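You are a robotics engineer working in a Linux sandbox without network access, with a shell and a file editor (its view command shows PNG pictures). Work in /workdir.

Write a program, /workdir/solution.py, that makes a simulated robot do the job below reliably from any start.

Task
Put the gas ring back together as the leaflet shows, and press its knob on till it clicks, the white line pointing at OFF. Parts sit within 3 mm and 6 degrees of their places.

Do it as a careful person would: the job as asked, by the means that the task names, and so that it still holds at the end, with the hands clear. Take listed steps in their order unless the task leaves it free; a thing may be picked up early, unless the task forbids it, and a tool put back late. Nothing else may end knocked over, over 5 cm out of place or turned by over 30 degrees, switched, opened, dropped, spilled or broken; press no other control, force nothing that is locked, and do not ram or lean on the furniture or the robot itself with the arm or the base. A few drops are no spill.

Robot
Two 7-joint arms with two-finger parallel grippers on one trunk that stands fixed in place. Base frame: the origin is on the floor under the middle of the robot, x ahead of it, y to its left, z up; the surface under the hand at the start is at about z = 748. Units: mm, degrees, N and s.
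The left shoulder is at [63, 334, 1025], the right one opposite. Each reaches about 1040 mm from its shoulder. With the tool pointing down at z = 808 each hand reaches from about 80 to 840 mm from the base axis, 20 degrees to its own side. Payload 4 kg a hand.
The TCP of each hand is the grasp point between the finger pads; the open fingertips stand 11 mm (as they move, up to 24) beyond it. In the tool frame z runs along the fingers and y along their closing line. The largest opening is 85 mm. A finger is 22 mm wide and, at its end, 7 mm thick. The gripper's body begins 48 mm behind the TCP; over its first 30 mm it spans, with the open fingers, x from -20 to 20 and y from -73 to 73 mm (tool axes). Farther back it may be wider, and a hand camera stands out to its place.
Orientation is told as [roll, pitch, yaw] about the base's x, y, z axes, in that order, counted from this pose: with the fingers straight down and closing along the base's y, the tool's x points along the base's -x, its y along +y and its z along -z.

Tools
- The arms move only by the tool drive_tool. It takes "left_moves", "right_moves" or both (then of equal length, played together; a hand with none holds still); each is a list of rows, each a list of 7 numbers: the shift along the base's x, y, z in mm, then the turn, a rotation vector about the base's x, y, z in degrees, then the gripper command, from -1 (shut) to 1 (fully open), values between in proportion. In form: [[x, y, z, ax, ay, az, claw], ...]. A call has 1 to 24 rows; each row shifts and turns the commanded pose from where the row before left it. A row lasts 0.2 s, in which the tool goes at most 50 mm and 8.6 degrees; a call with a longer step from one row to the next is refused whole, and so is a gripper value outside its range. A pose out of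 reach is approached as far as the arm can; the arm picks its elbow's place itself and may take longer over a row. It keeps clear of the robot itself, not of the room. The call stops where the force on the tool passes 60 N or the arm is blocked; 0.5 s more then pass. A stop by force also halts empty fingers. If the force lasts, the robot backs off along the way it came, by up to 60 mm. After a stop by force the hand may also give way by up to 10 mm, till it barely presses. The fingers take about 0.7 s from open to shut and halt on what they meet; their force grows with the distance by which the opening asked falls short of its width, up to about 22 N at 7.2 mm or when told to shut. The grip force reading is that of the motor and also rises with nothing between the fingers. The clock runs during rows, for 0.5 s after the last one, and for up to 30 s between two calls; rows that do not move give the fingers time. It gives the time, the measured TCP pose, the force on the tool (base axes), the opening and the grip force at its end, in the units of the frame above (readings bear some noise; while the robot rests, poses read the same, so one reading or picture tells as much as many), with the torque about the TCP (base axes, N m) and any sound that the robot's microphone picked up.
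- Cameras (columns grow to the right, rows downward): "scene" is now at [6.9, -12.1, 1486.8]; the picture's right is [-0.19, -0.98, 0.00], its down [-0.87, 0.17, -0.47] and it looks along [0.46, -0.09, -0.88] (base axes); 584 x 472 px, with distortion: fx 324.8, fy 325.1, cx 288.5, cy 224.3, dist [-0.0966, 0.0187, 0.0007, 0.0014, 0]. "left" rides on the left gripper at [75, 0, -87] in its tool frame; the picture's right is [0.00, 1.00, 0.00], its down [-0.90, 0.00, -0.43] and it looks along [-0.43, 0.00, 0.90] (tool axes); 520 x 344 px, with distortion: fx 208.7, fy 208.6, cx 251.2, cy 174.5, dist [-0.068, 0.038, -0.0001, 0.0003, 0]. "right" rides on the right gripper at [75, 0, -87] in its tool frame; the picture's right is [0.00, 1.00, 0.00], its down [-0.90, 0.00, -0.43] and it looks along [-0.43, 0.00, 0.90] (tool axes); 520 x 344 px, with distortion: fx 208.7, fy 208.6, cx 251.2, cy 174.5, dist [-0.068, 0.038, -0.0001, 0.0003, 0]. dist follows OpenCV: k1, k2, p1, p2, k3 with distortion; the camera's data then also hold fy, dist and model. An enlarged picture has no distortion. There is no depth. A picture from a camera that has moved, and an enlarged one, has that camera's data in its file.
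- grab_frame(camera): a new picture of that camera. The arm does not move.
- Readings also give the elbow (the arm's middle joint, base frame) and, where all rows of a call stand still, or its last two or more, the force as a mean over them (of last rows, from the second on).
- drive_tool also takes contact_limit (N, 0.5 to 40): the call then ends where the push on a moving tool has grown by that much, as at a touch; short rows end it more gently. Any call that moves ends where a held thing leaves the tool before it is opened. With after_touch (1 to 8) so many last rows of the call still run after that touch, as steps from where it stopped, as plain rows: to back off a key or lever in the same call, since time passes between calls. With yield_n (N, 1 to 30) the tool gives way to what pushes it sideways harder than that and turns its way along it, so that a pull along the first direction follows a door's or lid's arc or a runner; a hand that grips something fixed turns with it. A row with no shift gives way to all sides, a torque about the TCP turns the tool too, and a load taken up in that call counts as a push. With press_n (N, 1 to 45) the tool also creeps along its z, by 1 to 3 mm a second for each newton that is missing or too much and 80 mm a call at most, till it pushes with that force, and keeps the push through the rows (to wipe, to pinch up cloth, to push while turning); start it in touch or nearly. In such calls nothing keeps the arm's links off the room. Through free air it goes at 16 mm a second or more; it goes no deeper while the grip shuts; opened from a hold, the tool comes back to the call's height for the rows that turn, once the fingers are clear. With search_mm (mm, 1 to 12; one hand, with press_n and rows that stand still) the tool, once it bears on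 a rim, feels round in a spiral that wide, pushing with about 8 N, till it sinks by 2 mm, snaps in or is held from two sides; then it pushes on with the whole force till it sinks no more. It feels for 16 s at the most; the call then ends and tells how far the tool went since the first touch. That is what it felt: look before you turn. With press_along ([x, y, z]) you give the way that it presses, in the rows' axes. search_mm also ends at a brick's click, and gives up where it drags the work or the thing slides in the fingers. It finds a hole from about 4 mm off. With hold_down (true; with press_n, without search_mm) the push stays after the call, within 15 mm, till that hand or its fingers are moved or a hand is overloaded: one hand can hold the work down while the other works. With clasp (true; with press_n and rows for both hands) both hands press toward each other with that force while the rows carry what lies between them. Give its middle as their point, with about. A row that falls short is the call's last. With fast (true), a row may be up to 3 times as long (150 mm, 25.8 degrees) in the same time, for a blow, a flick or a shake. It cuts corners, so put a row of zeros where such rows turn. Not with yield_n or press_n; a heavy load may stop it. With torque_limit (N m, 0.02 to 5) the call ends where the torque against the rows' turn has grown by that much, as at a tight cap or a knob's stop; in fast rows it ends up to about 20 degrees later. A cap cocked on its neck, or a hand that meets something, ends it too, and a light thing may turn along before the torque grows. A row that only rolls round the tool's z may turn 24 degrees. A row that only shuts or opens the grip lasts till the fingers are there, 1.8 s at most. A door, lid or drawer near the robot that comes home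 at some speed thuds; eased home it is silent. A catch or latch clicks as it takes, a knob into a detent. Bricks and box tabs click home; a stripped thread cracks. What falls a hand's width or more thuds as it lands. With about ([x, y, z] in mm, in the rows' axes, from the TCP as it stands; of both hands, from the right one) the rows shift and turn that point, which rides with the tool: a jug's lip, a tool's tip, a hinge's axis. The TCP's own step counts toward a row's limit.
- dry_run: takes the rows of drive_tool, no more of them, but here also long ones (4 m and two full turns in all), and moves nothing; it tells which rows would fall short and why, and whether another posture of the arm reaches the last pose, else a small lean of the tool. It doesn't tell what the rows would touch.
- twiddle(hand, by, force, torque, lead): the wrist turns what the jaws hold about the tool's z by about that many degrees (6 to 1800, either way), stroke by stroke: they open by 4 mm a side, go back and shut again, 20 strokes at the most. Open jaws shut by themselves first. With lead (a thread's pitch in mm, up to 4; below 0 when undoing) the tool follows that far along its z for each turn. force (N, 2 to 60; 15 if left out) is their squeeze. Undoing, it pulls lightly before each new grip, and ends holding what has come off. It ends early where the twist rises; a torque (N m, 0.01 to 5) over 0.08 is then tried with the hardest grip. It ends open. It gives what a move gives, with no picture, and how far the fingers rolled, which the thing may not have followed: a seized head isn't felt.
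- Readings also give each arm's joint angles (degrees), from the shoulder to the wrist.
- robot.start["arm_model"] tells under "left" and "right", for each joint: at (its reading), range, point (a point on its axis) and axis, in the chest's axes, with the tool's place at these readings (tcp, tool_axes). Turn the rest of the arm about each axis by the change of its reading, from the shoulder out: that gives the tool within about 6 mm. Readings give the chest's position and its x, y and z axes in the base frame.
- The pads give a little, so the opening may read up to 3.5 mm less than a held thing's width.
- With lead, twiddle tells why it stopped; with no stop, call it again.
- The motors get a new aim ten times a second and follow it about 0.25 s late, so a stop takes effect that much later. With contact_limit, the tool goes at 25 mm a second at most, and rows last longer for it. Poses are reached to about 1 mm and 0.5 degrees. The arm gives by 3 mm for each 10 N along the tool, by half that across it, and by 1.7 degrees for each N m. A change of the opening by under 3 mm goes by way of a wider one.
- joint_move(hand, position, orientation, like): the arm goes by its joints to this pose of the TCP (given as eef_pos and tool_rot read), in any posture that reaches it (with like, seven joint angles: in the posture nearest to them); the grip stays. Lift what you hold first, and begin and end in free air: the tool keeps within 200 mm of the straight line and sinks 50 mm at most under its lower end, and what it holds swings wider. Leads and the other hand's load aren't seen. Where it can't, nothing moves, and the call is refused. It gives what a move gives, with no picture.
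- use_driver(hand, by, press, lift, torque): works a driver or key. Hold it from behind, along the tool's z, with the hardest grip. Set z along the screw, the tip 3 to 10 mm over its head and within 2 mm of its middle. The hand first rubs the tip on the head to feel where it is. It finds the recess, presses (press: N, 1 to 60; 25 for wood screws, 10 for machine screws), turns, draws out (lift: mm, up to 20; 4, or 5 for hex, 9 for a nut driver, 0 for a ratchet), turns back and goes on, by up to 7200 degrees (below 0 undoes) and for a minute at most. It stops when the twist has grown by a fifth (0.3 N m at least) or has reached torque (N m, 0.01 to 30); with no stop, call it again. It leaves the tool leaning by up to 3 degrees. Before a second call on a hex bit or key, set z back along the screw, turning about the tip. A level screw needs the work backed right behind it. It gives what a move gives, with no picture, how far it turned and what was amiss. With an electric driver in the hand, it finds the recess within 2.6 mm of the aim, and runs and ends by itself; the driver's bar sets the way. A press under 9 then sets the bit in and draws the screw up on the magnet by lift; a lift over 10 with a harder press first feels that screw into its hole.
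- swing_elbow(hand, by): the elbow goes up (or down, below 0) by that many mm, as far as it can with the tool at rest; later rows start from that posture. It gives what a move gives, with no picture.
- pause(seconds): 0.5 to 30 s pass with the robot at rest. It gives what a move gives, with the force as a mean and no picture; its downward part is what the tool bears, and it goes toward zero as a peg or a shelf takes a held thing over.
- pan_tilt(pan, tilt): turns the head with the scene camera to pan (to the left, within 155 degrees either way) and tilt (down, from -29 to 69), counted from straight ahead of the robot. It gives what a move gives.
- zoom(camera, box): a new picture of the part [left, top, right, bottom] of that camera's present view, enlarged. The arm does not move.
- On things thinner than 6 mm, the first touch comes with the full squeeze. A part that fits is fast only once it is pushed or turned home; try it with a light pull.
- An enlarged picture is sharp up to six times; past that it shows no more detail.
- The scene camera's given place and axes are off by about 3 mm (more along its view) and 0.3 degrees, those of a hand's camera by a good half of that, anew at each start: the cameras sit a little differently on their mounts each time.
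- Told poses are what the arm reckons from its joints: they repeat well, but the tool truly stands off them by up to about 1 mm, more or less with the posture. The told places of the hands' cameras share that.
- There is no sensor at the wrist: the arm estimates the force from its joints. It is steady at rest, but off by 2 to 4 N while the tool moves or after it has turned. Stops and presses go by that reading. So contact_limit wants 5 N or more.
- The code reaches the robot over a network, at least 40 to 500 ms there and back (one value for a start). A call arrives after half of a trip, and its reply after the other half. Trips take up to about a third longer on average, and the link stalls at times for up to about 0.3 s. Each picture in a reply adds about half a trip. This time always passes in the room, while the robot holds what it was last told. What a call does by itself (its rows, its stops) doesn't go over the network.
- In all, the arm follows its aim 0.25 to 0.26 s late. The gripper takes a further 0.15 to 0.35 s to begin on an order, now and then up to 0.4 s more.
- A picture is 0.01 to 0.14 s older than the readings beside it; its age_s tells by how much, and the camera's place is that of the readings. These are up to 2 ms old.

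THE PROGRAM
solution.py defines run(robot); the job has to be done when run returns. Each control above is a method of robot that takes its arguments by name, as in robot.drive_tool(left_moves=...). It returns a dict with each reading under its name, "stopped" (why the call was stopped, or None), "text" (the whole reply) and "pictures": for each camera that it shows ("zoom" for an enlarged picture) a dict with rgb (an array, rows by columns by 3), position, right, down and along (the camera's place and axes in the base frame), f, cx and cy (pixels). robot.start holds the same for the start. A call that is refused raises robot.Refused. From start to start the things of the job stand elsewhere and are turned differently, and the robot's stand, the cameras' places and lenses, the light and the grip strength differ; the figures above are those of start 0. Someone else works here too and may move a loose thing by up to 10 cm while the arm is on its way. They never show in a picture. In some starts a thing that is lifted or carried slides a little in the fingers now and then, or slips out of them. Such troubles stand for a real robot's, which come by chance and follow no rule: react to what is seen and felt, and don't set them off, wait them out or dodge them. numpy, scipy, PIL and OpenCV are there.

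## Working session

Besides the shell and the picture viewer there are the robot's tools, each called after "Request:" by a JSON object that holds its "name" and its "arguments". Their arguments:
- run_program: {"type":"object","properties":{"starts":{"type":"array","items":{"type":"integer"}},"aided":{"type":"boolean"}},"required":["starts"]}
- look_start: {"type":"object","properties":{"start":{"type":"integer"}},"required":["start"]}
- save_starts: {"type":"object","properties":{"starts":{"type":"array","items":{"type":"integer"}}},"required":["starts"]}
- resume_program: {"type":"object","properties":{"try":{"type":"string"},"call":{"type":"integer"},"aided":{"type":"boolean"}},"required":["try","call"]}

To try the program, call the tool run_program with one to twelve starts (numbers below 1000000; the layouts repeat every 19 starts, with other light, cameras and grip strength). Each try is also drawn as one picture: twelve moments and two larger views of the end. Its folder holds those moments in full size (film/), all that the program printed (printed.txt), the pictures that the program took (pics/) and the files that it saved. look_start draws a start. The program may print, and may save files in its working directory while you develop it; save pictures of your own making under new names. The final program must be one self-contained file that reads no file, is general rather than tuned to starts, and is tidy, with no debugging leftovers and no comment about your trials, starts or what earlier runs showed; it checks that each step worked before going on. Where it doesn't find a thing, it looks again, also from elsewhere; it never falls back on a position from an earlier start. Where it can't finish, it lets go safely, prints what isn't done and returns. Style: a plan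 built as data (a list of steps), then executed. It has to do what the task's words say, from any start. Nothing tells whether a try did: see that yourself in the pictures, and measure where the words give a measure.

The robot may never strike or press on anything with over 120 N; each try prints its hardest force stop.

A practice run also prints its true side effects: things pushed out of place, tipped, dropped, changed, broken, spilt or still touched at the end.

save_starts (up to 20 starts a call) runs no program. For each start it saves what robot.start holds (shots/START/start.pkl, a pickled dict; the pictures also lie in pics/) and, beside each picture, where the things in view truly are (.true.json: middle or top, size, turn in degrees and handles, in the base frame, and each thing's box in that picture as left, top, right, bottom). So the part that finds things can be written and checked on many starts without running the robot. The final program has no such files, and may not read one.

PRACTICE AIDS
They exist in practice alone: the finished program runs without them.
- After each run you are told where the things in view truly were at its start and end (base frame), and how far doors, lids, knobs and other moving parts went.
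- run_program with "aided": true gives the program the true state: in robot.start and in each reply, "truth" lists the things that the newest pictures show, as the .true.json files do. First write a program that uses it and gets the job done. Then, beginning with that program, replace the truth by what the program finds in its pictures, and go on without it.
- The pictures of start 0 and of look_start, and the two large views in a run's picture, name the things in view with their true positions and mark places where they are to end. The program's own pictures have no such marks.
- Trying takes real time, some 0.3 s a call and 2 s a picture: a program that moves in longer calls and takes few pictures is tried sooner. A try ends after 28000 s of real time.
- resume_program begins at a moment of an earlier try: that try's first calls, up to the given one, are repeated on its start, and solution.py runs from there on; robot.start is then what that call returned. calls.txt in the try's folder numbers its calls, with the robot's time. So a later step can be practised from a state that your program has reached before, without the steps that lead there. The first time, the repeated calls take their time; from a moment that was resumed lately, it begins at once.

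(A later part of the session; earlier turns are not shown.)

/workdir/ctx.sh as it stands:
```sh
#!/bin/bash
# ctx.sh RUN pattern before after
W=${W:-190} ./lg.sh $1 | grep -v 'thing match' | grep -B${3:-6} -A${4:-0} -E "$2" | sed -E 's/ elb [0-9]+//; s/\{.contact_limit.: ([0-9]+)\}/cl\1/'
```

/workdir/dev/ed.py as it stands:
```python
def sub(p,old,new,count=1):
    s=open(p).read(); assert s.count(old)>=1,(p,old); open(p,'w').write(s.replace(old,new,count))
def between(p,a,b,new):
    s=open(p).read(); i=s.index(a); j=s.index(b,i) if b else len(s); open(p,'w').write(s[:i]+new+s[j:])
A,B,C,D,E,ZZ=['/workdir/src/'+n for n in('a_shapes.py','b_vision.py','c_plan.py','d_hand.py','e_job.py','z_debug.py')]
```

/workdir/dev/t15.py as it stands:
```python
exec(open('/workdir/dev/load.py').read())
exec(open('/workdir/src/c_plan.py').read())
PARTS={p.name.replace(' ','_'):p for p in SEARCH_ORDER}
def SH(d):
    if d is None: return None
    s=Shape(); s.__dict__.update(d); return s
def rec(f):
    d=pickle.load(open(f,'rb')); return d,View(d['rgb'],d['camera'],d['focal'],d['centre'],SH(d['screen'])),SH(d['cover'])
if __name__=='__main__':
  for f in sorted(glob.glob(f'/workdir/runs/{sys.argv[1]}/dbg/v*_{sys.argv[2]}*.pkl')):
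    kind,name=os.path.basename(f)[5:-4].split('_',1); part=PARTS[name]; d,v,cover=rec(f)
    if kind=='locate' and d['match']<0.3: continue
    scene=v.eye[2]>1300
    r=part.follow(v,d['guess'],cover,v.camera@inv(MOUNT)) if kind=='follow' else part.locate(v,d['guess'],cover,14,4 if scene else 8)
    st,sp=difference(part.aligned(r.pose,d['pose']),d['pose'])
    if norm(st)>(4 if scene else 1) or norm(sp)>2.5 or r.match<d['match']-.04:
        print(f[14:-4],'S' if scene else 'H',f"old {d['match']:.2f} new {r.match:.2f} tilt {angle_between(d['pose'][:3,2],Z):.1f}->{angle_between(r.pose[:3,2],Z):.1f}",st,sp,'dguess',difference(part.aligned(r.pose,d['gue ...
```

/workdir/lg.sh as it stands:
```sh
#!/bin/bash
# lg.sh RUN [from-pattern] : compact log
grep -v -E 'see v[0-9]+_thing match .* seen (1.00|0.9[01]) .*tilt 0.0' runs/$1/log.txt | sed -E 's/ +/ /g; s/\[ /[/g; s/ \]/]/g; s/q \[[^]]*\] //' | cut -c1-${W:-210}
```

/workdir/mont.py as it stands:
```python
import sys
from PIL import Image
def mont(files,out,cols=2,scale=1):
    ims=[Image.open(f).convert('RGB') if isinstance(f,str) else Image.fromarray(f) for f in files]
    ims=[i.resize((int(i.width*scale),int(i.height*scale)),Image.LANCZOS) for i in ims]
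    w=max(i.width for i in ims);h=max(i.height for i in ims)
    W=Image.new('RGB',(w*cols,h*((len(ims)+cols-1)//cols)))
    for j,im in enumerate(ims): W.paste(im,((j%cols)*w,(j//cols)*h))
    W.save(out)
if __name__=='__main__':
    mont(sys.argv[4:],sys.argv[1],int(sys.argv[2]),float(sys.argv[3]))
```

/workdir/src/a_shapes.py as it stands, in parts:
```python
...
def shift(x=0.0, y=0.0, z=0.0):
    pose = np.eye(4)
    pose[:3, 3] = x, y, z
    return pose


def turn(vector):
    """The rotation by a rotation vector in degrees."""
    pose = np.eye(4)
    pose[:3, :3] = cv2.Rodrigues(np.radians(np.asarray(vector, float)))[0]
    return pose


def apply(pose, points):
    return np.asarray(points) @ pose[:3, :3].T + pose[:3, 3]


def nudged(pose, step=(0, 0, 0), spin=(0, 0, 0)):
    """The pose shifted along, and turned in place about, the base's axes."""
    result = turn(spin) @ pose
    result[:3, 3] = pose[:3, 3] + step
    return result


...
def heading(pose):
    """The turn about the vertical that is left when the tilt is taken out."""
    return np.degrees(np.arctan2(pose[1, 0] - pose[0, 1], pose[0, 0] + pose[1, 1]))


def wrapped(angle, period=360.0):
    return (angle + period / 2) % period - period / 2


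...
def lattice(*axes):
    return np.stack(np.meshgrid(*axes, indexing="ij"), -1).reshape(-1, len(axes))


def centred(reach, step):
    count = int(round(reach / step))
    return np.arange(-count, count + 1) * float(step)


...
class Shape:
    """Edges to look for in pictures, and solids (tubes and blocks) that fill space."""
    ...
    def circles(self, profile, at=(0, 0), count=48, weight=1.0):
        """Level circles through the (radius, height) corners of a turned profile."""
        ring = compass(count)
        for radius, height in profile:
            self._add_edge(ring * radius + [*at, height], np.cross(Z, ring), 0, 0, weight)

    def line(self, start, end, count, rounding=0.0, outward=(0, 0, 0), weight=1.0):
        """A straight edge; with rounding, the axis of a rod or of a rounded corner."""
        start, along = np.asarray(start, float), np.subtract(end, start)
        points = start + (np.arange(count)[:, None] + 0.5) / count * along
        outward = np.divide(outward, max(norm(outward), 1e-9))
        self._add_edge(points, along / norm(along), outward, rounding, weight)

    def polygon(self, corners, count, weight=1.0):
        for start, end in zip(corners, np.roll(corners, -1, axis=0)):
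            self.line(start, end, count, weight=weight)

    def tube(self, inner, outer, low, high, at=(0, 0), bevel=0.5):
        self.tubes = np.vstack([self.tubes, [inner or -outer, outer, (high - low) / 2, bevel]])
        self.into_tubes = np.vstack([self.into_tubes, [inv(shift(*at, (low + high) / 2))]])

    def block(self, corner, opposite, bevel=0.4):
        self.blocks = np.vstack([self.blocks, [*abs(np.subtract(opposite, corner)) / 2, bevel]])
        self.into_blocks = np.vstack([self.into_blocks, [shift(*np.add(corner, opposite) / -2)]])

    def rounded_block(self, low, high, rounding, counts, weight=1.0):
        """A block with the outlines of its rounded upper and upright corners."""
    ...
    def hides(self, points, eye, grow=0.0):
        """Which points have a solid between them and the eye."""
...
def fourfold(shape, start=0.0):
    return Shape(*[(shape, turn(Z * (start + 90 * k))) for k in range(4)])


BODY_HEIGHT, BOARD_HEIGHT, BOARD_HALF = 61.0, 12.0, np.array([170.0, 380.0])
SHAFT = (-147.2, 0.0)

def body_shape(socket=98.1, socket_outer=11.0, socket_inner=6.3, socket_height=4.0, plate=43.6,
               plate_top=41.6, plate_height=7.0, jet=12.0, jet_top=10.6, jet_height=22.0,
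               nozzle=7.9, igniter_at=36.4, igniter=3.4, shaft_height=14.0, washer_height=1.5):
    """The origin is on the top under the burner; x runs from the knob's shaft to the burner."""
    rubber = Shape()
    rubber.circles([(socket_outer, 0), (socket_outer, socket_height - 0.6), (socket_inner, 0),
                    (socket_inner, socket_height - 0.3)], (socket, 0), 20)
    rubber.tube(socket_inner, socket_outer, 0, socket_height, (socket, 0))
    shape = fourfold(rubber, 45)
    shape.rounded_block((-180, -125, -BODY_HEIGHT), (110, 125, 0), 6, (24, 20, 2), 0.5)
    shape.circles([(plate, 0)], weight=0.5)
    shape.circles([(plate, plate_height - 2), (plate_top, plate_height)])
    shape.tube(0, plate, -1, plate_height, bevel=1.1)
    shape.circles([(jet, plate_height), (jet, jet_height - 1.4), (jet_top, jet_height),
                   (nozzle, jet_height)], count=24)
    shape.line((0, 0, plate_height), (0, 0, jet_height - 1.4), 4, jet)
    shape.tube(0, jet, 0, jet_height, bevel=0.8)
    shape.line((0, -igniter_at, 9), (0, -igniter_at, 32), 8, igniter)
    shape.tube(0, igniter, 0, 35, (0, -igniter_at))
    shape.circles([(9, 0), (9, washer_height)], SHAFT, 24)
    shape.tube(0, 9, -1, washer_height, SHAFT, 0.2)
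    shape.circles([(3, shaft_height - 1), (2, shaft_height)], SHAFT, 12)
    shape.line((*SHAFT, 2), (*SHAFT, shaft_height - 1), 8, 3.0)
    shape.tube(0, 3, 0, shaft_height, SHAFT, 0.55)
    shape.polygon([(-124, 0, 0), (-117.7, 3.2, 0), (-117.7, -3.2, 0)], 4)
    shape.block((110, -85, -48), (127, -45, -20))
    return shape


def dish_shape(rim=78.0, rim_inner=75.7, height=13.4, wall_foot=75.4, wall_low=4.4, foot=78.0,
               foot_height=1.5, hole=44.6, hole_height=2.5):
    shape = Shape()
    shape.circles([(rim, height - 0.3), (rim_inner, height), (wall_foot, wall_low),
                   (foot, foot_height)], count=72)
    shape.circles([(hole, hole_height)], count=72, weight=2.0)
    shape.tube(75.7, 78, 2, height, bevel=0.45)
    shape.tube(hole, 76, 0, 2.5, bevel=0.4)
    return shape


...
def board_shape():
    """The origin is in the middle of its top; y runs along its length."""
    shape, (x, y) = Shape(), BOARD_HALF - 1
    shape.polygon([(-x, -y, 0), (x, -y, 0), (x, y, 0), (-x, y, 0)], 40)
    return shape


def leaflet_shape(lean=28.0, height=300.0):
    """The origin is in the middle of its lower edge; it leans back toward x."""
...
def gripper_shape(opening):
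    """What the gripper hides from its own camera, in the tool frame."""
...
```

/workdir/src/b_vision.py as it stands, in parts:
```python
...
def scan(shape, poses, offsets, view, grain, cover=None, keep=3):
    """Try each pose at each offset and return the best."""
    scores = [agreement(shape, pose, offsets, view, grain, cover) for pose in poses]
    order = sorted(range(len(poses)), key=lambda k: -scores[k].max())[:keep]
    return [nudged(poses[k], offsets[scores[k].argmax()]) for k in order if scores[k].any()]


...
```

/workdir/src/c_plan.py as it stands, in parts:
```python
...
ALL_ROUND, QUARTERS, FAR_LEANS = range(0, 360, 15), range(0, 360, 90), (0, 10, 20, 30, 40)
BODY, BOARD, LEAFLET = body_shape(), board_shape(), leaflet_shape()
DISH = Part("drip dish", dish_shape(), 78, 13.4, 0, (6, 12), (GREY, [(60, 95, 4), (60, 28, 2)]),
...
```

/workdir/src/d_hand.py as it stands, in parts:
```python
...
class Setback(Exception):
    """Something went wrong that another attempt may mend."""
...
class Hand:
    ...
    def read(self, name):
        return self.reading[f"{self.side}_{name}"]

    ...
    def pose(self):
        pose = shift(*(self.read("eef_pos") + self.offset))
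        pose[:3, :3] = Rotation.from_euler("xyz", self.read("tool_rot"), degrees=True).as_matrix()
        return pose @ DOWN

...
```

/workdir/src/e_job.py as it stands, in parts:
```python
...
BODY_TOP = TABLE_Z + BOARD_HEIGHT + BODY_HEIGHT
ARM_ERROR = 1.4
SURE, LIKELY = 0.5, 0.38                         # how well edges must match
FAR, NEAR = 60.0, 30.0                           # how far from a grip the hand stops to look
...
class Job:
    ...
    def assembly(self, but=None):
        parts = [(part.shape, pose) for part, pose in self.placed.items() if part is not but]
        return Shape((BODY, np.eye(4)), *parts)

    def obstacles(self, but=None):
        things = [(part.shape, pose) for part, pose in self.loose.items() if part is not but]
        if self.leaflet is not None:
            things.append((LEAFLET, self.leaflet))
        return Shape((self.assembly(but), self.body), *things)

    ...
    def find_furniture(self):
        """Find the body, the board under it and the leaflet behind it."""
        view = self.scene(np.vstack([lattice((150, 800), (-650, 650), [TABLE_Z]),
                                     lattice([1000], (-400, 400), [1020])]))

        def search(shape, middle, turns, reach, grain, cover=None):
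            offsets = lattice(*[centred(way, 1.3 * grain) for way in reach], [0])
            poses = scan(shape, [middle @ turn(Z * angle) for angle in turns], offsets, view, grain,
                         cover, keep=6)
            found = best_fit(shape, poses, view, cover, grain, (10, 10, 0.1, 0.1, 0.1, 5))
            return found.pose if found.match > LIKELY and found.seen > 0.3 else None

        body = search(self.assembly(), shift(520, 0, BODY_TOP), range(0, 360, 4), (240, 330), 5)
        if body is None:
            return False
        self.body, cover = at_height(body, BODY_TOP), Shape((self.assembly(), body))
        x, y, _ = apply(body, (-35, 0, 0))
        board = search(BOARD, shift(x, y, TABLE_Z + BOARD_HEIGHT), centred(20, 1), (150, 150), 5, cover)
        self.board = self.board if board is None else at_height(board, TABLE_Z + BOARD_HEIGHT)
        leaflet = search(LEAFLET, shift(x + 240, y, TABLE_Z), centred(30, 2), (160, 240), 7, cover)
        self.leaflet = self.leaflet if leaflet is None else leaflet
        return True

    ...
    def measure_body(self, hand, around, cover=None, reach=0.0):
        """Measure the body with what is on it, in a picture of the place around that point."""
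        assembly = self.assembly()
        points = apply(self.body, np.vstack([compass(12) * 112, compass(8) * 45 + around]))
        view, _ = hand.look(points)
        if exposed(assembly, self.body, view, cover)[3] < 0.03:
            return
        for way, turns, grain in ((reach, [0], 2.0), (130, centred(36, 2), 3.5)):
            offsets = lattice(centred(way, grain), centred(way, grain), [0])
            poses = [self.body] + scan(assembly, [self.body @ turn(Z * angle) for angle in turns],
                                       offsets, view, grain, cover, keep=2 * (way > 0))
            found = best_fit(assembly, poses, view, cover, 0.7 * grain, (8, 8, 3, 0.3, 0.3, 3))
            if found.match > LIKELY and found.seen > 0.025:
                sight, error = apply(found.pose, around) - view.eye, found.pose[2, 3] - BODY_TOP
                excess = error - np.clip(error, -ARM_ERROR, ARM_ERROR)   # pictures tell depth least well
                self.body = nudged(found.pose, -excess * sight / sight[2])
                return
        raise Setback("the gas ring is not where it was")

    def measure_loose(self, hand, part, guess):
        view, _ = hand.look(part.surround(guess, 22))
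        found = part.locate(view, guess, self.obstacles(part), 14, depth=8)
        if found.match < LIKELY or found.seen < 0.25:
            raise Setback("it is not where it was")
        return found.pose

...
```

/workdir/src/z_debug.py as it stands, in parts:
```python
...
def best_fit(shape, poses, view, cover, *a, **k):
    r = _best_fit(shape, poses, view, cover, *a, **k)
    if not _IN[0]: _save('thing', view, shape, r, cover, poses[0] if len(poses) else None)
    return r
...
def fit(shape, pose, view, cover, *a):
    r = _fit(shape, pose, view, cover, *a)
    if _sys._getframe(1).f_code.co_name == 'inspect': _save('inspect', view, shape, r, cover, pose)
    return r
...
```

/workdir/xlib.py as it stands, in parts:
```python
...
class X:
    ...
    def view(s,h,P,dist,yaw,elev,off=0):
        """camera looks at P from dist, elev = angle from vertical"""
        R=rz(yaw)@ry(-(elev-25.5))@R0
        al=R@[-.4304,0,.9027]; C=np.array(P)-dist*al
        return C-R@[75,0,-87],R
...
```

```bash
cd /workdir && python - <<'EOF'
exec(open('/workdir/dev/ed.py').read())
between(A,'def body_shape(','def dish_shape(','''def case_shape(socket=98.1, socket_outer=11.0, socket_inner=6.3, socket_height=4.0,
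               shaft_height=14.0, washer_height=1.5):
    """The origin is on the top under the burner; x runs from the knob's shaft to the burner."""
    rubber = Shape()
    rubber.circles([(socket_outer, 0), (socket_outer, socket_height - 0.6), (socket_inner, 0),
                    (socket_inner, socket_height - 0.3)], (socket, 0), 20)
    rubber.tube(socket_inner, socket_outer, 0, socket_height, (socket, 0))
    shape = fourfold(rubber, 45)
    shape.rounded_block((-180, -125, -BODY_HEIGHT), (110, 125, 0), 6, (24, 20, 2), 0.5)
    shape.circles([(9, 0), (9, washer_height)], SHAFT, 24)
    shape.tube(0, 9, -1, washer_height, SHAFT, 0.2)
    shape.circles([(3, shaft_height - 1), (2, shaft_height)], SHAFT, 12)
    shape.line((*SHAFT, 2), (*SHAFT, shaft_height - 1), 8, 3.0)
    shape.tube(0, 3, 0, shaft_height, SHAFT, 0.55)
    shape.polygon([(-124, 0, 0), (-117.7, 3.2, 0), (-117.7, -3.2, 0)], 4)
    shape.block((110, -85, -48), (127, -45, -20))
    return shape


def body_shape(plate=43.6, plate_top=41.6, plate_height=7.0, jet=12.0, jet_top=10.6,
               jet_height=22.0, nozzle=7.9, igniter_at=36.4, igniter=3.4):
    """The case with the burner's plate, jet and igniter."""
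    shape = case_shape()
    shape.circles([(plate, 0)], weight=0.5)
    shape.circles([(plate, plate_height - 2), (plate_top, plate_height)])
    shape.tube(0, plate, -1, plate_height, bevel=1.1)
    shape.circles([(jet, plate_height), (jet, jet_height - 1.4), (jet_top, jet_height),
                   (nozzle, jet_height)], count=24)
    shape.line((0, 0, plate_height), (0, 0, jet_height - 1.4), 4, jet)
    shape.tube(0, jet, 0, jet_height, bevel=0.8)
    shape.line((0, -igniter_at, 9), (0, -igniter_at, 32), 8, igniter)
    shape.tube(0, igniter, 0, 35, (0, -igniter_at))
    return shape


''')
sub(C,"BODY, BOARD, LEAFLET = body_shape(), board_shape(), leaflet_shape()","CASE, BODY, BOARD, LEAFLET = case_shape(), body_shape(), board_shape(), leaflet_shape()")
EOF
cat > dev/t16.py <<'E'
exec(open('/workdir/dev/t15.py').read().split("if __name__")[0])
for run in sys.argv[1:]:
  out=[];first=None
  for f in sorted(glob.glob(f'/workdir/runs/{run}/dbg/v*_thing.pkl')):
    d,v,cover=rec(f); sh=SH(d['shape'])
    if len(sh.tubes)<5: continue
    if first is None: first=d['pose']
    sh.edges=CASE.edges
    if v.eye[2]>1300:
        t=time.time()
        offsets = lattice(*[centred(way, 6.5) for way in (240,330)], [0])
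        poses = scan(sh, [shift(520,0,821) @ turn(Z * a) for a in range(0,360,4)], offsets, v, 5, None, keep=6)
        r=best_fit(sh,poses,v,None,5,(10,10,.1,.1,.1,5)); r2=fit(sh,first,v,None,3,(10,10,.1,.1,.1,5))
        print(run,f[-14:-10],f"old {d['match']:.2f} yaw {heading(d['pose']):.0f} | new {r.match:.2f} seen {r.seen:.2f} yaw {heading(r.pose):.1f}",r.pose[:2,3],f'| prev {r2.match:.2f} {time.time()-t:.1f}s',flush=True)
    else:
        r=fit(sh,d['pose'],v,cover,0,(.01,)*6); out.append((abs(wrapped(heading(d['pose'])-heading(first)))<4,r.match,r.extent))
  o=np.array(out)
  for ok in (1,0):
    z=o[o[:,0]==ok]
    if len(z): print('  hand',ok,len(z),'match pct',np.percentile(z[:,1],[0,10,50,100]),'extent',np.percentile(z[:,2],[0,10,50,100]),'lowest',z[np.argsort(z[:,1])[:3],1:].ravel(),flush=True)
E
export OMP_NUM_THREADS=1 OPENBLAS_NUM_THREADS=1; (timeout 550 python dev/t16.py 012_start{17,12,6,5,4,1,2} > /tmp/f.txt 2>&1 & timeout 550 python dev/t16.py 012_start{18,15,16,8,3} 010_start{11,13,0} > /tmp/l.txt 2>&1; wait); cut -c1-170 /tmp/f.txt /tmp/l.txt
```

```text
012_start17 v001 old 0.64 yaw 1 | new 0.66 seen 1.00 yaw 0.9 [582.79  73.51] | prev 0.66 1.2s
012_start17 v047 old 0.60 yaw 1 | new 0.64 seen 1.00 yaw 0.9 [580.87  67.51] | prev 0.64 1.3s
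012_start17 v076 old 0.56 yaw 1 | new 0.65 seen 1.00 yaw 0.9 [580.74  67.51] | prev 0.64 1.0s
012_start17 v101 old 0.46 yaw -141 | new 0.64 seen 1.00 yaw 0.9 [580.71  67.57] | prev 0.65 1.0s
012_start17 v167 old 0.52 yaw 154 | new 0.60 seen 1.00 yaw 0.9 [579.58  67.  ] | prev 0.60 0.7s
012_start17 v177 old 0.52 yaw 154 | new 0.60 seen 1.00 yaw 0.8 [579.75  66.97] | prev 0.61 0.7s
012_start17 v184 old 0.52 yaw 154 | new 0.60 seen 1.00 yaw 0.9 [579.62  67.07] | prev 0.60 0.7s
012_start17 v192 old 0.52 yaw 155 | new 0.59 seen 1.00 yaw 0.8 [579.6   67.02] | prev 0.59 0.7s
012_start17 v221 old 0.52 yaw 154 | new 0.60 seen 1.00 yaw 1.0 [579.58  67.22] | prev 0.60 0.6s
012_start17 v243 old 0.52 yaw 154 | new 0.60 seen 1.00 yaw 0.8 [579.66  67.06] | prev 0.59 0.7s
012_start17 v253 old 0.52 yaw 154 | new 0.60 seen 1.00 yaw 0.9 [579.61  67.06] | prev 0.59 0.7s
  hand 1 27 match pct [0.48 0.53 0.64 0.72] extent [154.5 181.5 207.5 332.5] lowest [  0.48 210.5    0.52 199.5    0.53 207.5 ]
  hand 0 34 match pct [0.04 0.06 0.08 0.17] extent [ 23.   66.6 107.  200. ] lowest [  0.04 200.     0.04  68.     0.05  73.  ]
012_start12 v001 old 0.67 yaw -1 | new 0.71 seen 1.00 yaw -0.5 [414.13  72.42] | prev 0.71 1.3s
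012_start12 v053 old 0.60 yaw -0 | new 0.72 seen 1.00 yaw -0.4 [411.2   71.88] | prev 0.72 1.2s
012_start12 v130 old 0.56 yaw -0 | new 0.50 seen 1.00 yaw -0.2 [409.82  72.01] | prev 0.50 0.8s
  hand 1 35 match pct [0.48 0.53 0.66 0.81] extent [ 34.  108.7 190.5 351. ] lowest [  0.48 110.5    0.5   85.5    0.53 161.5 ]
012_start6 v001 old 0.68 yaw 0 | new 0.71 seen 1.00 yaw 0.2 [506.73 128.66] | prev 0.71 1.2s
012_start6 v014 old 0.69 yaw 0 | new 0.71 seen 1.00 yaw 0.1 [506.02 136.83] | prev 0.71 1.3s
012_start6 v059 old 0.69 yaw 0 | new 0.70 seen 1.00 yaw 0.2 [506.1  136.96] | prev 0.70 1.3s
  hand 1 46 match pct [0.43 0.51 0.62 0.74] extent [ 90.    99.5  187.75 352.5 ] lowest [  0.43 114.     0.49 206.5    0.5  182.  ]
012_start5 v001 old 0.69 yaw -0 | new 0.68 seen 1.00 yaw -0.1 [510.66 122.57] | prev 0.68 1.2s
012_start5 v058 old 0.62 yaw -0 | new 0.70 seen 1.00 yaw -0.1 [508.84 122.38] | prev 0.69 1.3s
  hand 1 37 match pct [0.45 0.53 0.61 0.74] extent [ 82.5  96.3 166.  347.5] lowest [  0.45 125.5    0.48 106.     0.51 142.5 ]
012_start4 v001 old 0.65 yaw 177 | new 0.64 seen 1.00 yaw 177.0 [488.17 -36.62] | prev 0.64 1.3s
  hand 1 33 match pct [0.43 0.48 0.62 0.76] extent [ 88.  107.6 222.5 373. ] lowest [  0.43 112.     0.46 106.5    0.47  88.  ]
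012_start1 v001 old 0.66 yaw -1 | new 0.64 seen 1.00 yaw -0.7 [530.1  -96.93] | prev 0.63 1.2s
  hand 1 36 match pct [0.49 0.56 0.67 0.8 ] extent [ 87.   104.   217.75 345.  ] lowest [  0.49 110.5    0.5  118.5    0.54 109.  ]
012_start2 v001 old 0.68 yaw 1 | new 0.67 seen 1.00 yaw 0.9 [524.57  67.5 ] | prev 0.66 1.2s
  hand 1 35 match pct [0.46 0.54 0.61 0.78] extent [ 88.   97.  190.5 336. ] lowest [  0.46 104.     0.52 220.     0.54 190.5 ]
012_start18 v001 old 0.65 yaw 1 | new 0.70 seen 1.00 yaw 1.3 [561.36  95.85] | prev 0.70 1.1s
012_start18 v072 old 0.37 yaw 63 | new 0.45 seen 1.00 yaw 0.5 [566.39  91.05] | prev 0.45 1.4s
012_start18 v073 old 0.37 yaw 75 | new 0.40 seen 1.00 yaw 0.9 [565.93  93.25] | prev 0.40 1.4s
012_start18 v074 old 0.36 yaw 156 | new 0.47 seen 1.00 yaw 0.5 [567.4   88.31] | prev 0.46 1.4s
012_start18 v075 old 0.37 yaw 119 | new 0.47 seen 1.00 yaw 0.8 [567.89  92.51] | prev 0.45 1.4s
012_start18 v076 old 0.38 yaw 75 | new 0.45 seen 1.00 yaw 1.2 [565.77  92.44] | prev 0.45 1.2s
012_start18 v077 old 0.38 yaw 61 | new 0.41 seen 1.00 yaw 0.8 [566.08  93.9 ] | prev 0.41 1.1s
012_start18 v093 old 0.37 yaw 53 | new 0.47 seen 1.00 yaw 0.9 [567.21  89.08] | prev 0.47 1.2s
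012_start18 v094 old 0.38 yaw 153 | new 0.46 seen 1.00 yaw 0.6 [567.54  92.11] | prev 0.45 1.2s
012_start18 v095 old 0.39 yaw -138 | new 0.47 seen 1.00 yaw 0.8 [566.32  91.52] | prev 0.47 1.0s
012_start18 v180 old 0.54 yaw 128 | new 0.59 seen 1.00 yaw 0.9 [566.16  92.3 ] | prev 0.59 0.8s
012_start18 v204 old 0.54 yaw 128 | new 0.59 seen 1.00 yaw 1.0 [566.24  92.39] | prev 0.59 0.8s
012_start18 v214 old 0.53 yaw 128 | new 0.58 seen 1.00 yaw 0.9 [566.16  92.21] | prev 0.58 0.7s
012_start18 v221 old 0.53 yaw 128 | new 0.58 seen 1.00 yaw 0.8 [566.13  92.15] | prev 0.58 0.7s
012_start18 v242 old 0.53 yaw 127 | new 0.59 seen 1.00 yaw 0.9 [566.14  92.27] | prev 0.59 0.7s
012_start18 v253 old 0.53 yaw 128 | new 0.58 seen 1.00 yaw 0.9 [566.24  92.23] | prev 0.58 0.7s
012_start18 v300 old 0.54 yaw 127 | new 0.57 seen 1.00 yaw 0.8 [566.33  91.99] | prev 0.57 0.7s
  hand 1 23 match pct [0.59 0.61 0.66 0.77] extent [ 96.  131.4 239.  315. ] lowest [  0.59 208.     0.61 197.5    0.61 199.  ]
  hand 0 68 match pct [0.01 0.07 0.1  0.21] extent [ 34.   67.5 111.5 258.5] lowest [  0.01 258.5    0.01 179.     0.03 154.  ]
012_start15 v001 old 0.69 yaw -1 | new 0.69 seen 1.00 yaw -0.7 [471.65 -91.12] | prev 0.68 1.1s
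  hand 1 46 match pct [0.44 0.48 0.6  0.8 ] extent [ 78.5  95.5 216.5 336. ] lowest [ 0.44 90.    0.45 78.5   0.45 90.  ]
012_start16 v001 old 0.63 yaw -2 | new 0.65 seen 1.00 yaw -1.7 [578.34  12.25] | prev 0.65 1.2s
  hand 1 33 match pct [0.44 0.54 0.62 0.79] extent [ 92.   94.7 182.  340. ] lowest [  0.44 114.5    0.51 118.     0.52 115.  ]
012_start8 v001 old 0.69 yaw -0 | new 0.69 seen 1.00 yaw -0.2 [640.13  41.31] | prev 0.69 1.2s
  hand 1 31 match pct [0.5  0.51 0.63 0.79] extent [ 89.5 110.5 199.5 359.5] lowest [  0.5  112.     0.5   89.5    0.51 119.5 ]
012_start3 v001 old 0.63 yaw -0 | new 0.62 seen 1.00 yaw -0.2 [561.66  74.57] | prev 0.62 1.3s
  hand 1 41 match pct [0.39 0.45 0.55 0.75] extent [ 91.5  98.5 184.  350. ] lowest [  0.39  93.5    0.39 112.5    0.41 108.  ]
010_start11 v001 old 0.62 yaw -2 | new 0.65 seen 1.00 yaw -1.6 [528.71   1.37] | prev 0.65 1.3s
010_start11 v016 old 0.61 yaw -2 | new 0.64 seen 1.00 yaw -1.6 [525.31   3.82] | prev 0.64 1.2s
010_start11 v066 old 0.52 yaw -2 | new 0.63 seen 1.00 yaw -1.6 [525.43   3.75] | prev 0.62 1.0s
  hand 1 37 match pct [0.46 0.51 0.57 0.73] extent [ 77.   91.  139.5 361.5] lowest [  0.46 110.5    0.48 101.5    0.49 127.5 ]
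010_start13 v001 old 0.68 yaw -4 | new 0.67 seen 1.00 yaw -3.7 [538.74 133.22] | prev 0.67 1.0s
010_start13 v056 old 0.61 yaw -4 | new 0.68 seen 1.00 yaw -3.6 [534.83 130.51] | prev 0.67 1.1s
010_start13 v066 old 0.61 yaw -4 | new 0.68 seen 1.00 yaw -3.6 [534.79 130.5 ] | prev 0.68 1.1s
  hand 1 37 match pct [0.43 0.49 0.62 0.69] extent [ 88.  104.1 201.5 349.5] lowest [  0.43 111.5    0.46 110.     0.47  91.5 ]
010_start0 v001 old 0.69 yaw 2 | new 0.70 seen 1.00 yaw 1.6 [ 429.86 -120.46] | prev 0.70 1.3s
010_start0 v015 old 0.66 yaw 2 | new 0.67 seen 1.00 yaw 1.8 [ 425.53 -118.48] | prev 0.67 1.4s
  hand 1 35 match pct [0.46 0.53 0.62 0.74] extent [ 78.   89.5 189.  354. ] lowest [  0.46 161.5    0.47 159.5    0.5  165.  ]
```

```bash
cd /workdir && python - <<'EOF'
exec(open('/workdir/dev/ed.py').read())
sub(E,'''    def obstacles(self''','''    def case(self):
        """The assembly with only those edges that tell how the body is turned."""
        shape = self.assembly()
        shape.edges = CASE.edges
        return shape

    def obstacles(self''')
sub(E,"return found.pose if found.match > LIKELY and found.seen > 0.3 else None","return found.pose if found.match > FAINT and found.seen > 0.3 else None")
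sub(E,"body = search(self.assembly(), shift","body = search(self.case(), shift")
sub(E,"SURE, LIKELY = 0.5, 0.38                         #","SURE, LIKELY, FAINT = 0.5, 0.38, 0.3             #")
between(E,"        for way, turns, grain in ((reach","    def measure_loose",'''        offsets = lattice(centred(reach, 2), centred(reach, 2), [0])
        poses = [self.body] + scan(assembly, [self.body], offsets, view, 2.0, cover, keep=int(reach > 0))
        found = best_fit(assembly, poses, view, cover, 1.4, (8, 8, 3, 0.3, 0.3, 3))
        case = fit(self.case(), found.pose, view, cover, 0, (0.01,) * 6)
        if found.match < FAINT or (case.match < FAINT and case.extent > 40):
            raise Setback("the gas ring is not where it was")
        sight, error = apply(found.pose, around) - view.eye, found.pose[2, 3] - BODY_TOP
        excess = error - np.clip(error, -ARM_ERROR, ARM_ERROR)       # pictures tell depth least well
        self.body = nudged(found.pose, -excess * sight / sight[2])

''')
EOF
W=180 ./ctx.sh 012_start12 'SETBACK it does not sit' 24 0; echo; W=180 ./ctx.sh 012_start12 'SETBACK it does not go' 48 0 | grep -v 'follow_knob' | head -40; W=180 ./lg.sh 012_start12 | grep MOVE
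```

```text
[151.6] l 1 at [222.67 -310.7 806.58] err [0. -1.52 -1.38] [-0.13 -0.29 -0.02] F [1.5, -1.2, -4.2] w 71.2 tw -13 
[153.8] l 7 cl10 at [224.17 -311. 779.48] err [-0.84 -1.31 -0.58] [-0.02 0.21 -0.03] F [-0.8, 0.3, -0.7] w 71.2 tw -13 
[153.8] see v042_follow_flame_crown match 0.57 seen 1.00 [227. -309.15 757.14] yaw 0.0 tilt 20.1 d [0.07 -0.11 -0.05] [0.49 -0.18 -0.02]
[155.6] l 1 cl10 at [224.06 -311.03 779.58] err [-0.93 -1.03 -0.42] [-0.02 0.21 -0.03] F [0.2, 0.0, 0.1] w 71.2 tw -13 
[157.8] l 1 at [224.16 -311.13 779.68] err [-0.83 -1.13 -0.32] [-0.12 0.21 -0.03] F [0.1, 0.0, 0.0] w 57.1 tw -13 
[159.2] l 3 at [224.06 -311.23 799.78] err [-0.93 -1.23 -0.22] [-0.02 0.21 -0.03] F [-0.2, 0.2, -0.9] w 57.1 tw -13 
[164.8] l 24 at [406.06 73.77 891.58] err [-0.39 0.29 -0.52] [-0.06 0.02 0.01] F [0.5, -0.2, -0.9] w 57.1 tw -11 
[164.8] see v043_follow_flame_crown match 0.60 seen 0.91 [410.8 69.86 869.3] yaw 44.9 tilt 0.9 d [-0. -0.81 -0.28] [0.13 -0.07 -0.]
[164.8] misfit gauge place flame crown [1.28 26.03 0.25 0.]
[167.4] l 2 at [407.28 74.84 877.52] err [0.01 -0.46 -0.95] [0.17 -0.23 -0.18] F [0.5, -1.6, -0.8] w 57.1 tw -11 
[167.4] see v045_follow_flame_crown match 0.62 seen 0.91 [411.37 70.71 855.74] yaw 44.8 tilt 0.9 d [-0.12 -0.26 0.38] [-0.17 -0.02 -0.]
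[167.4] misfit gauge line_up flame crown [0.61 12.44 0.17 0.]
[169.8] l 1 at [406.83 74.61 875.85] err [0.08 -0.61 -0.47] [0.16 -0.1 -0.2] F [-0.2, -0.9, -1.3] w 57.1 tw -11 
[169.8] see v047_follow_flame_crown match 0.61 seen 0.91 [410.97 70.62 853.71] yaw 44.7 tilt 0.9 d [-0.12 -0.03 -0.12] [-0.1 -0.03 -0.]
[169.8] misfit gauge line_up flame crown [0.53 10.41 0.13 0.]
[173.4] l 8 cl8 at [407.39 74.6 866.63] err [0.42 -0.63 2.08] [-0.04 0.03 -0.33] F [-0.9, 1.2, 5.2] w 57.1 tw -11 
[173.4] see v049_follow_flame_crown match 0.61 seen 0.85 [411.41 70.75 844.57] yaw 44.6 tilt 0.1 d [-0.21 0.19 -0.01] [-0.44 0.36 -0.]
[173.4] misfit gauge place flame crown [0.72 1.28 0.6 0.]
[175.7] l 1 at [407.04 74.48 866.69] err [0.07 -0.75 0.6] [-0.04 -0.1 -0.29] F [0.6, -1.2, 4.0] w 57.1 tw -11 
[177.2] l 1 at [407.14 74.98 865.39] err [0.17 -0.25 -0.7] [-0.04 0.03 -0.23] F [0.1, -1.1, -0.2] w 71.6 tw -11 
[178.6] l 3 at [404.04 78.48 876.79] err [0.09 0.35 -0.55] [-0.11 -0.04 -0.23] F [0.1, 0.8, -0.1] w 71.6 tw -11 
[180.0] l 3 at [394.24 86.78 909.19] err [-0.94 0.1 -0.84] [-0.09 -0.03 -0.18] F [-0.6, 0.1, -0.4] w 71.6 tw -11 
[180.0] see v051_follow_flame_crown match 0.56 seen 0.92 [410.46 69.86 844.72] yaw 44.5 tilt 4.7 d [-1.01 -0.76 0.15] [-4.14 2.58 -0.]
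[180.0] misfit check attempt flame crown [1.85 1.44 5.27 0.]
[180.0] SETBACK it does not sit right

[365.7] l 1 at [260.66 72.37 880.7] err [0.47 0.41 -0.18] [-0.14 0.04 -0.07] F [1.2, 0.2, -0.1] w 10.7 tw -117 
[365.7] misfit gauge line_up knob [0.75 19.09 0.08 0.13]
[367.8] l 1 at [260.98 72.69 878.95] err [0.72 0.66 0.09] [-0.03 0.02 0.05] F [-0.3, -0.2, -0.5] w 10.7 tw -117 
[367.8] misfit gauge line_up knob [0.67 16.89 0.03 5.2]
[370.0] l 1 at [260.6 72.3 877.85] err [0.34 -0.21 0.5] [0.04 -0.02 0.13] F [0.4, 0.0, -0.2] w 10.7 tw -122 
[370.0] misfit gauge line_up knob [0.58 15.83 0.09 0.02]
[373.2] l 8 cl8 at [260.68 72.3 874.1] err [0.5 -0.19 7.19] [0.04 0.18 -0.53] F [0.3, -0.4, 0.0] w 10.7 tw -123 stopped in row 6 (left hand): the force on
[373.2] misfit gauge lower knob [0.3 12.01 0.2 8.96]
[375.9] l 5 cl8 at [260.27 71.91 873.92] err [0.23 0.15 6.84] [0.19 0.07 -5.5] F [-1.4, 1.4, 0.6] w 10.7 tw -119 stopped in row 4 (left hand): the force o
[375.9] misfit gauge place knob [0.21 12.27 0.37 4.89]
[378.2] l 2 at [259.94 71.99 881.57] err [-0.33 -0.46 -0.03] [-0. 0. -0.] F [-0.7, 0.5, -1.1] w 10.7 tw -119 
[378.2] misfit gauge place knob [0.03 19.81 0.33 1.57]
[380.3] l 1 at [260.08 72.22 880.56] err [-0.17 -0.23 -0.33] [-0.21 -0.14 0.16] F [-0.4, -0.6, 0.0] w 10.7 tw -120 
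[380.3] misfit gauge line_up knob [0.48 18.86 0.2 0.05]
[383.8] l 10 cl8 at [260.08 72.37 873.96] err [-0.18 -0.09 7.11] [-0.19 0.03 0.] F [-2.5, 0.9, 1.0] w 10.7 tw -121 stopped in row 8 (left hand): the force
[383.8] misfit gauge lower knob [0.13 11.69 0.31 5.37]
[386.6] l 5 cl8 at [259.92 71.45 873.74] err [-0.16 -0.44 6.7] [0.37 0.12 -2.4] F [-0.8, 0.9, 0.4] w 10.7 tw -117 stopped in row 4 (left hand): the force 
[386.6] misfit gauge place knob [0.61 11.49 0.2 2.]
[388.9] l 2 at [260.2 71.47 882.14] err [-0.03 -0.94 0.09] [-0.1 -0.1 0.48] F [0.7, 0.3, -2.9] w 10.7 tw -116 
[388.9] misfit gauge place knob [0.38 20.27 0.25 1.69]
[391.0] l 1 at [259.87 72.58 880.31] err [-0.45 0.43 -0.49] [-0.3 -0.19 0.33] F [0.4, 0.8, -1.5] w 10.7 tw -118 
[391.0] misfit gauge line_up knob [0.08 18.19 0.15 4.72]
[393.1] l 1 at [260.06 71.61 878.27] err [-0.13 -0.2 -0.73] [-0.13 -0.02 -0.08] F [1.1, 0.5, -1.7] w 10.7 tw -113 
[393.1] misfit gauge line_up knob [0.21 16.86 0.36 3.44]
[395.2] l 1 at [260.68 72.23 877.11] err [0.39 0.27 -0.16] [-0.38 -0.12 0.15] F [-0.1, -0.9, -2.0] w 10.7 tw -116 
[395.2] misfit gauge line_up knob [0.26 15.32 0.21 0.42]
[398.3] l 7 cl8 at [259.74 71.76 874.08] err [-0.44 -0.29 7.14] [-0.25 0.05 0.36] F [-1.1, 0.6, 0.4] w 10.7 tw -116 stopped in row 5 (left hand): the forc
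[398.3] misfit gauge lower knob [0.56 12.13 0.07 3.41]
[400.9] l 5 cl8 at [259.91 71.85 873.79] err [-0.45 -0.61 7.03] [0.07 -0.06 1.89] F [0.1, 1.1, -0.4] w 10.7 tw -118 stopped in row 4 (left hand): the forc
[400.9] misfit gauge place knob [0.4 11.68 0.25 1.14]
[403.3] l 2 at [260.5 72.04 883.04] err [0.18 -0. 0.98] [-0.1 -0.1 -0.62] F [1.5, 1.4, -0.4] w 10.7 tw -119 
[403.3] misfit gauge place knob [0.57 20.74 0.15 1.59]
[403.3] SETBACK it does not go onto its seat
[44.2] MOVE drip dish right gripcost 0.0 w 4.3 pick [421.17 -238.21 791.13] -105 [0. -0.] strain 0.6 crowd 0.0 place -75 [0. -0.] strain 0.8 crowd 1.7 cpu 0.4
[79.9] MOVE burner head right gripcost 5.3 w 56.0 pick [328.13 -353.93 773.23] 131 [8. 6.] strain 0.9 crowd 0.0 place -90 [-10. -0.] strain 1.0 crowd 1.3 cpu 0.3
[138.9] MOVE flame crown left gripcost 3.2 w 58.1 pick [221.93 -309.62 780.84] 89 [-0. -5.] strain 1.1 crowd 0.0 place 135 [-13. -14.] strain 0.6 crowd 2.8 cpu 0.5
[185.4] MOVE flame crown left gripcost 0.0 w 58.1 pick [409.69 69.62 868.95] -135 [-0. -0.] strain 0.8 crowd 1.6 place 135 [-0. -0.] strain 0.8 crowd 3.0 cpu 0.5
[210.6] MOVE burner cap right gripcost 0.0 w 56.9 pick [248.57 245.51 782.15] -105 [-0. 1.] strain 1.0 crowd 0.0 place -135 [0. 0.] strain 0.9 crowd 3.4 cpu 0.4
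[251.9] MOVE pan support left gripcost 0.0 w 68.9 pick [400.05 410.17 824.38] -137 [-0. -0.] strain 0.6 crowd 0.0 place -135 [0. -0.] strain 0.7 crowd 2.5 cpu 0.1
[284.4] MOVE trivet left gripcost 0.0 w 6.0 pick [225.82 -126.58 788.06] 128 [0. -0.] strain 0.8 crowd 0.0 place 180 [0. -0.] strain 0.8 crowd 0.6 cpu 0.2
[322.2] MOVE knob left gripcost 4.7 w 10.8 pick [261.57 412.95 800.82] -148 [-5. 8.] strain 2.6 crowd 0.0 place 0 [0. -10.] strain 2.7 crowd 1.2 cpu 0.1
[424.9] MOVE knob left gripcost 4.7 w 10.8 pick [262.2 411. 800.86] -149 [-5. 8.] strain 2.7 crowd 0.0 place 0 [-0. -10.] strain 2.8 crowd 1.2 cpu 0.1
```

```bash
cd /workdir && W=180 ./ctx.sh 012_start6 'SETBACK it has' 30 0; W=180 ./lg.sh 012_start6 | grep 'MOVE burner head'
```

```text
[101.8] see v041_locate_burner_head match 0.68 seen 1.00 [456.82 -283.22 749.06] yaw 156.9 tilt 0.5 d [-0.02 0.35 0.09] [0.11 0. 0.05]
[101.8] misfit attempt carry_out burner head [423.33 -80.31 0.31 113.11]
[106.2] r 8 cl10 at [457.78 -283.32 772.76] err [0.87 0.1 0.2] [-0.07 0.07 0.16] F [-0.1, -0.1, 0.0] w 70.8 tw -75 
[106.2] see v042_follow_burner_head match 0.73 seen 0.98 [456.72 -283.74 749.45] yaw 156.8 tilt 0.3 d [-0.1 -0.52 0.38] [-0.27 -0.06 -0.16]
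[108.5] r 1 at [457.48 -283.37 773.04] err [0.58 0.06 0.48] [-0.07 0.07 0.16] F [-0.2, -0.1, 2.0] w 56.0 tw -75 
[109.9] r 3 at [457.28 -282.87 793.54] err [0.38 0.56 0.98] [-0.07 0.07 0.16] F [-0.8, 0.0, 0.2] w 56.0 tw -75 
[115.4] r 24 at [504.88 137.73 899.04] err [0.88 0.09 0.04] [0.22 0.15 -0.27] F [-0.4, 0.8, -0.5] w 56.0 tw -2 
[115.4] see v043_follow_burner_head match 0.74 seen 0.75 [505.13 138.04 875.34] yaw -90.1 tilt 0.4 d [-0.35 0.7 -0.3] [0.01 -0.29 0.14]
[115.4] misfit gauge place burner head [1.62 44.74 0.43 0.12]
[117.2] r 2 at [505.8 137.38 887.18] err [1.06 1.08 -0.98] [-0.15 -0.06 -0.1] F [0.7, 0.2, 1.4] w 56.0 tw -2 
[117.2] see v045_follow_burner_head match 0.75 seen 0.75 [506.32 137.53 863.75] yaw -108.2 tilt 0.1 d [0.39 0.08 0.13] [0.13 0. -18.12]
[117.2] misfit gauge line_up burner head [1.3 33.15 0.07 18.23]
[119.2] r 3 at [506.06 137.58 886.8] err [0.82 1.03 0.58] [0.1 -0.11 -0.01] F [0.1, 0.9, -2.1] w 56.0 tw 16 
[119.2] see v047_follow_burner_head match 0.73 seen 0.75 [505.8 137.66 862.72] yaw -65.0 tilt 0.1 d [-0.32 -0.05 -0.46] [0.05 0.12 24.95]
[119.2] misfit gauge line_up burner head [1.42 32.11 0.26 24.9]
[121.6] r 5 at [505.69 136.97 884.59] err [1.12 0.39 -0.03] [0.13 0.32 0.24] F [-0.1, 1.0, -0.1] w 56.0 tw -8 
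[121.6] see v049_follow_burner_head match 0.75 seen 0.73 [505.79 137.23 861.12] yaw -89.6 tilt 0.2 d [-0.03 0.07 0.06] [-0.17 -0.01 0.03]
[121.6] misfit gauge line_up burner head [1.13 30.52 0.25 0.35]
[123.2] r 1 at [504.72 137.37 883.36] err [0.09 0.82 -0.29] [-0.1 0.25 -0.19] F [1.5, 0.4, -0.5] w 56.0 tw -9 
[123.2] see v051_follow_burner_head match 0.75 seen 0.74 [505. 137.08 859.96] yaw -92.7 tilt 0.1 d [0.18 -0.41 0.15] [-0.05 -0.11 -2.46]
[123.2] misfit gauge line_up burner head [0.54 29.36 0.3 2.67]
[128.4] r 21 cl8 at [508. 137.99 865.22] err [3.15 1.55 11.81] [0.1 -0.43 -0.65] F [1.0, 0.8, 2.0] w 56.0 tw -6 stopped in row 19 (right hand): the force 
[128.4] see v053_follow_burner_head match 0.60 seen 0.70 [506.23 136.82 842.78] yaw -105.4 tilt 26.6 d [-2.14 -1.39 1.17] [-20.49 17.82 -14.58]
[128.4] misfit gauge lower burner head [1.3 12.18 26.53 15.44]
[128.4] see v055_follow_burner_head match 0.57 seen 0.71 [506.37 136.94 842.9] yaw -111.4 tilt 26.2 d [0.14 0.25 0.1] [-1.74 -2.05 -5.33]
[128.4] misfit gauge place burner head [1.48 12.31 26.01 21.39]
[131.8] r 6 at [508.51 138.28 887.74] err [3.74 1.73 -0.09] [-0. 0. 0.] F [-1.1, -1.2, -1.3] w 56.0 tw -6 
[132.7] r 1 at [504.11 136.88 887.74] err [-0.66 0.33 -0.09] [-0. 0. 0.] F [-2.2, -0.3, -0.6] w 56.0 tw -7 
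[132.7] see v057_follow_burner_head match 0.60 seen 0.71 [502.04 135.06 865.63] yaw -105.4 tilt 26.7 d [-0.41 -0.16 0.14] [1.76 2.2 5.36]
[132.7] misfit gauge place burner head [3.34 35.02 26.51 15.4]
[132.7] SETBACK it has swivelled in the fingers
[93.5] MOVE burner head right gripcost 4.0 w 56.0 pick [459.54 -285.39 771.73] 112 [-0. -0.] strain 0.7 crowd 0.0 place -135 [0. 0.] strain 1.1 crowd 2.1 cpu 0.2
[151.7] MOVE burner head left gripcost 5.3 w 56.0 pick [457.64 -281.59 773.51] 111 [-10. -4.] strain 1.7 crowd 0.0 place -135 [7. -7.] strain 0.9 crowd 1.3 cpu 0.2
```

```bash
cd /workdir && python mont.py /tmp/m.png 3 0.8 runs/012_start6/dbg/v04[357]_follow*.jpg $(ls runs/012_start12/dbg/*follow_knob.jpg | sed -n '3p;5p;7p')
```

```text
(no output)
```

View /tmp/m.png

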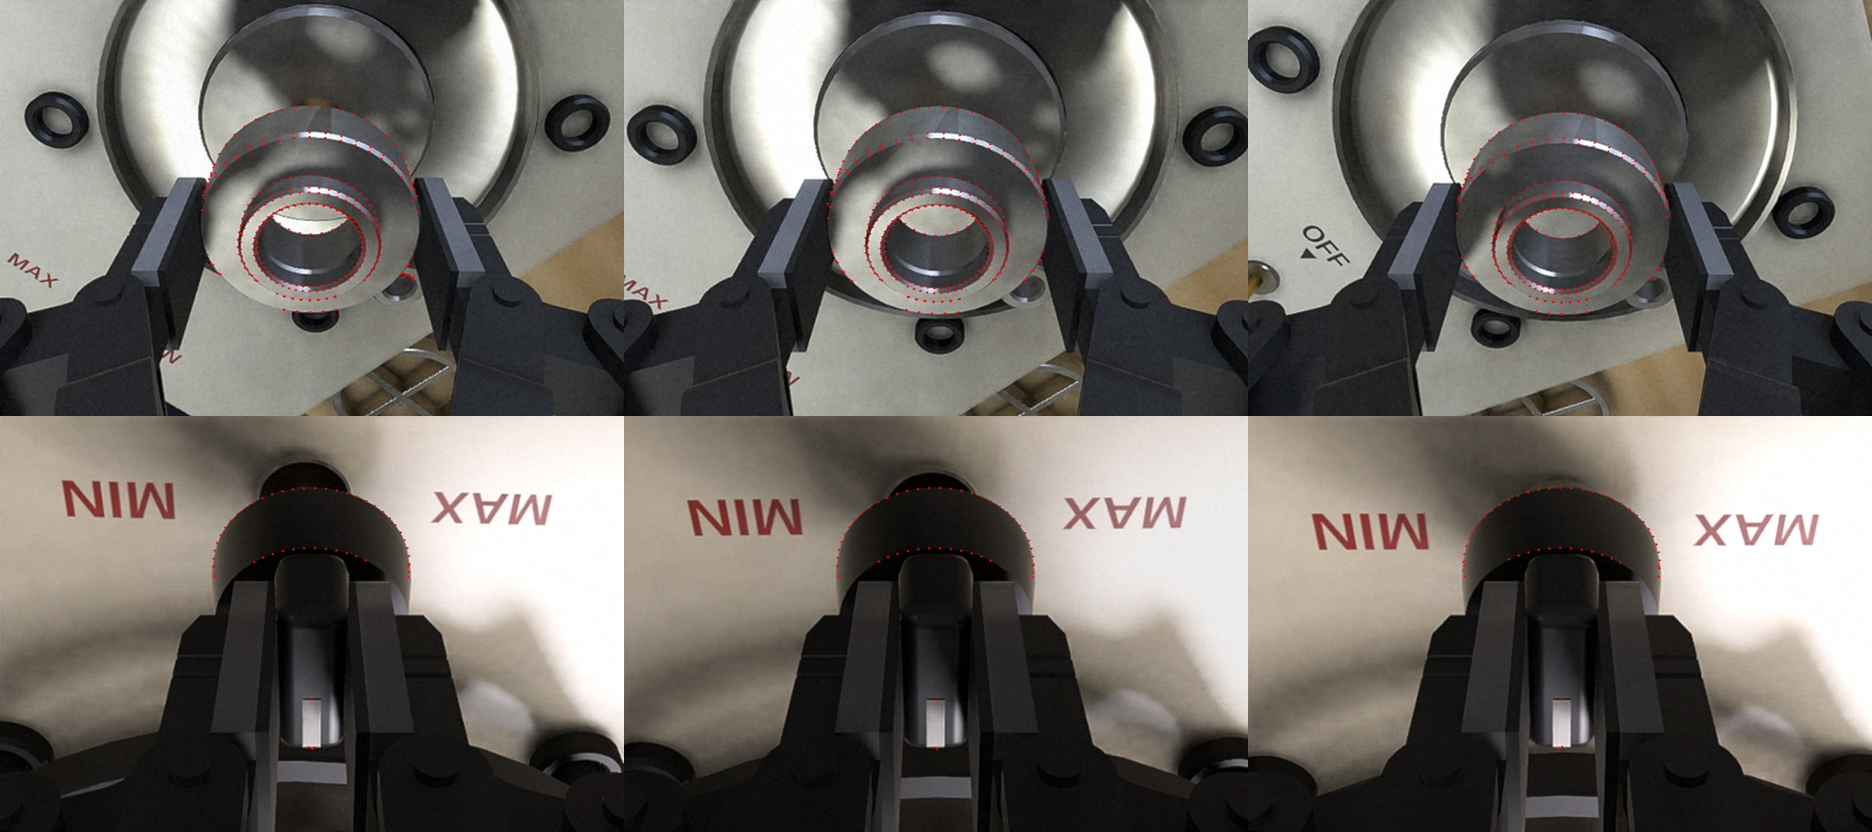

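```bash
cd /workdir && cat > dev/t17.py <<'E'
exec(open('/workdir/dev/t15.py').read().split("if __name__")[0])
def mask(v,shape):
    h,w=v.rgb.shape[:2]; px=lattice(np.arange(0,h,2),np.arange(0,w,2))[:,::-1]
    pts=apply(v.camera,np.c_[(px-v.centre)/v.focal,np.ones(len(px))]*200)
    m=shape.hides(pts,v.eye,1.5).reshape(len(range(0,h,2)),-1).astype(np.uint8)
    m=cv2.resize(m,(w,h),interpolation=cv2.INTER_NEAREST); im=(255*(v.rgb/255)**.5).astype(np.uint8).copy()
    cs,_=cv2.findContours(m,cv2.RETR_LIST,cv2.CHAIN_APPROX_NONE); cv2.drawContours(im,cs,-1,(0,255,0),1); return im
R='/workdir/runs/012_start6/dbg/'
G=lambda p,k:sorted(glob.glob(p))[k]
fs=[(R+'v045_follow_burner_head.pkl',56),(G('/workdir/runs/012_start12/dbg/*follow_knob.pkl',3),11),(G(R+'*follow_pan_support.pkl',2),69),(G(R+'*follow_trivet.pkl',2),6),(G(R+'*follow_pan_support.pkl',0),85),(G(R+'*follow_knob.pkl',0),26)]
ims=[]
for f,o in fs:
    d,v,c=rec(f); tool=inv(v.screen.into_blocks[-1])@shift(z=74)
    ims.append(mask(v,Shape((gripper_shape(o),tool))))
mont(ims,'/tmp/m.png',3,1.15)
E
python dev/t17.py
```

```text
(no output)
```

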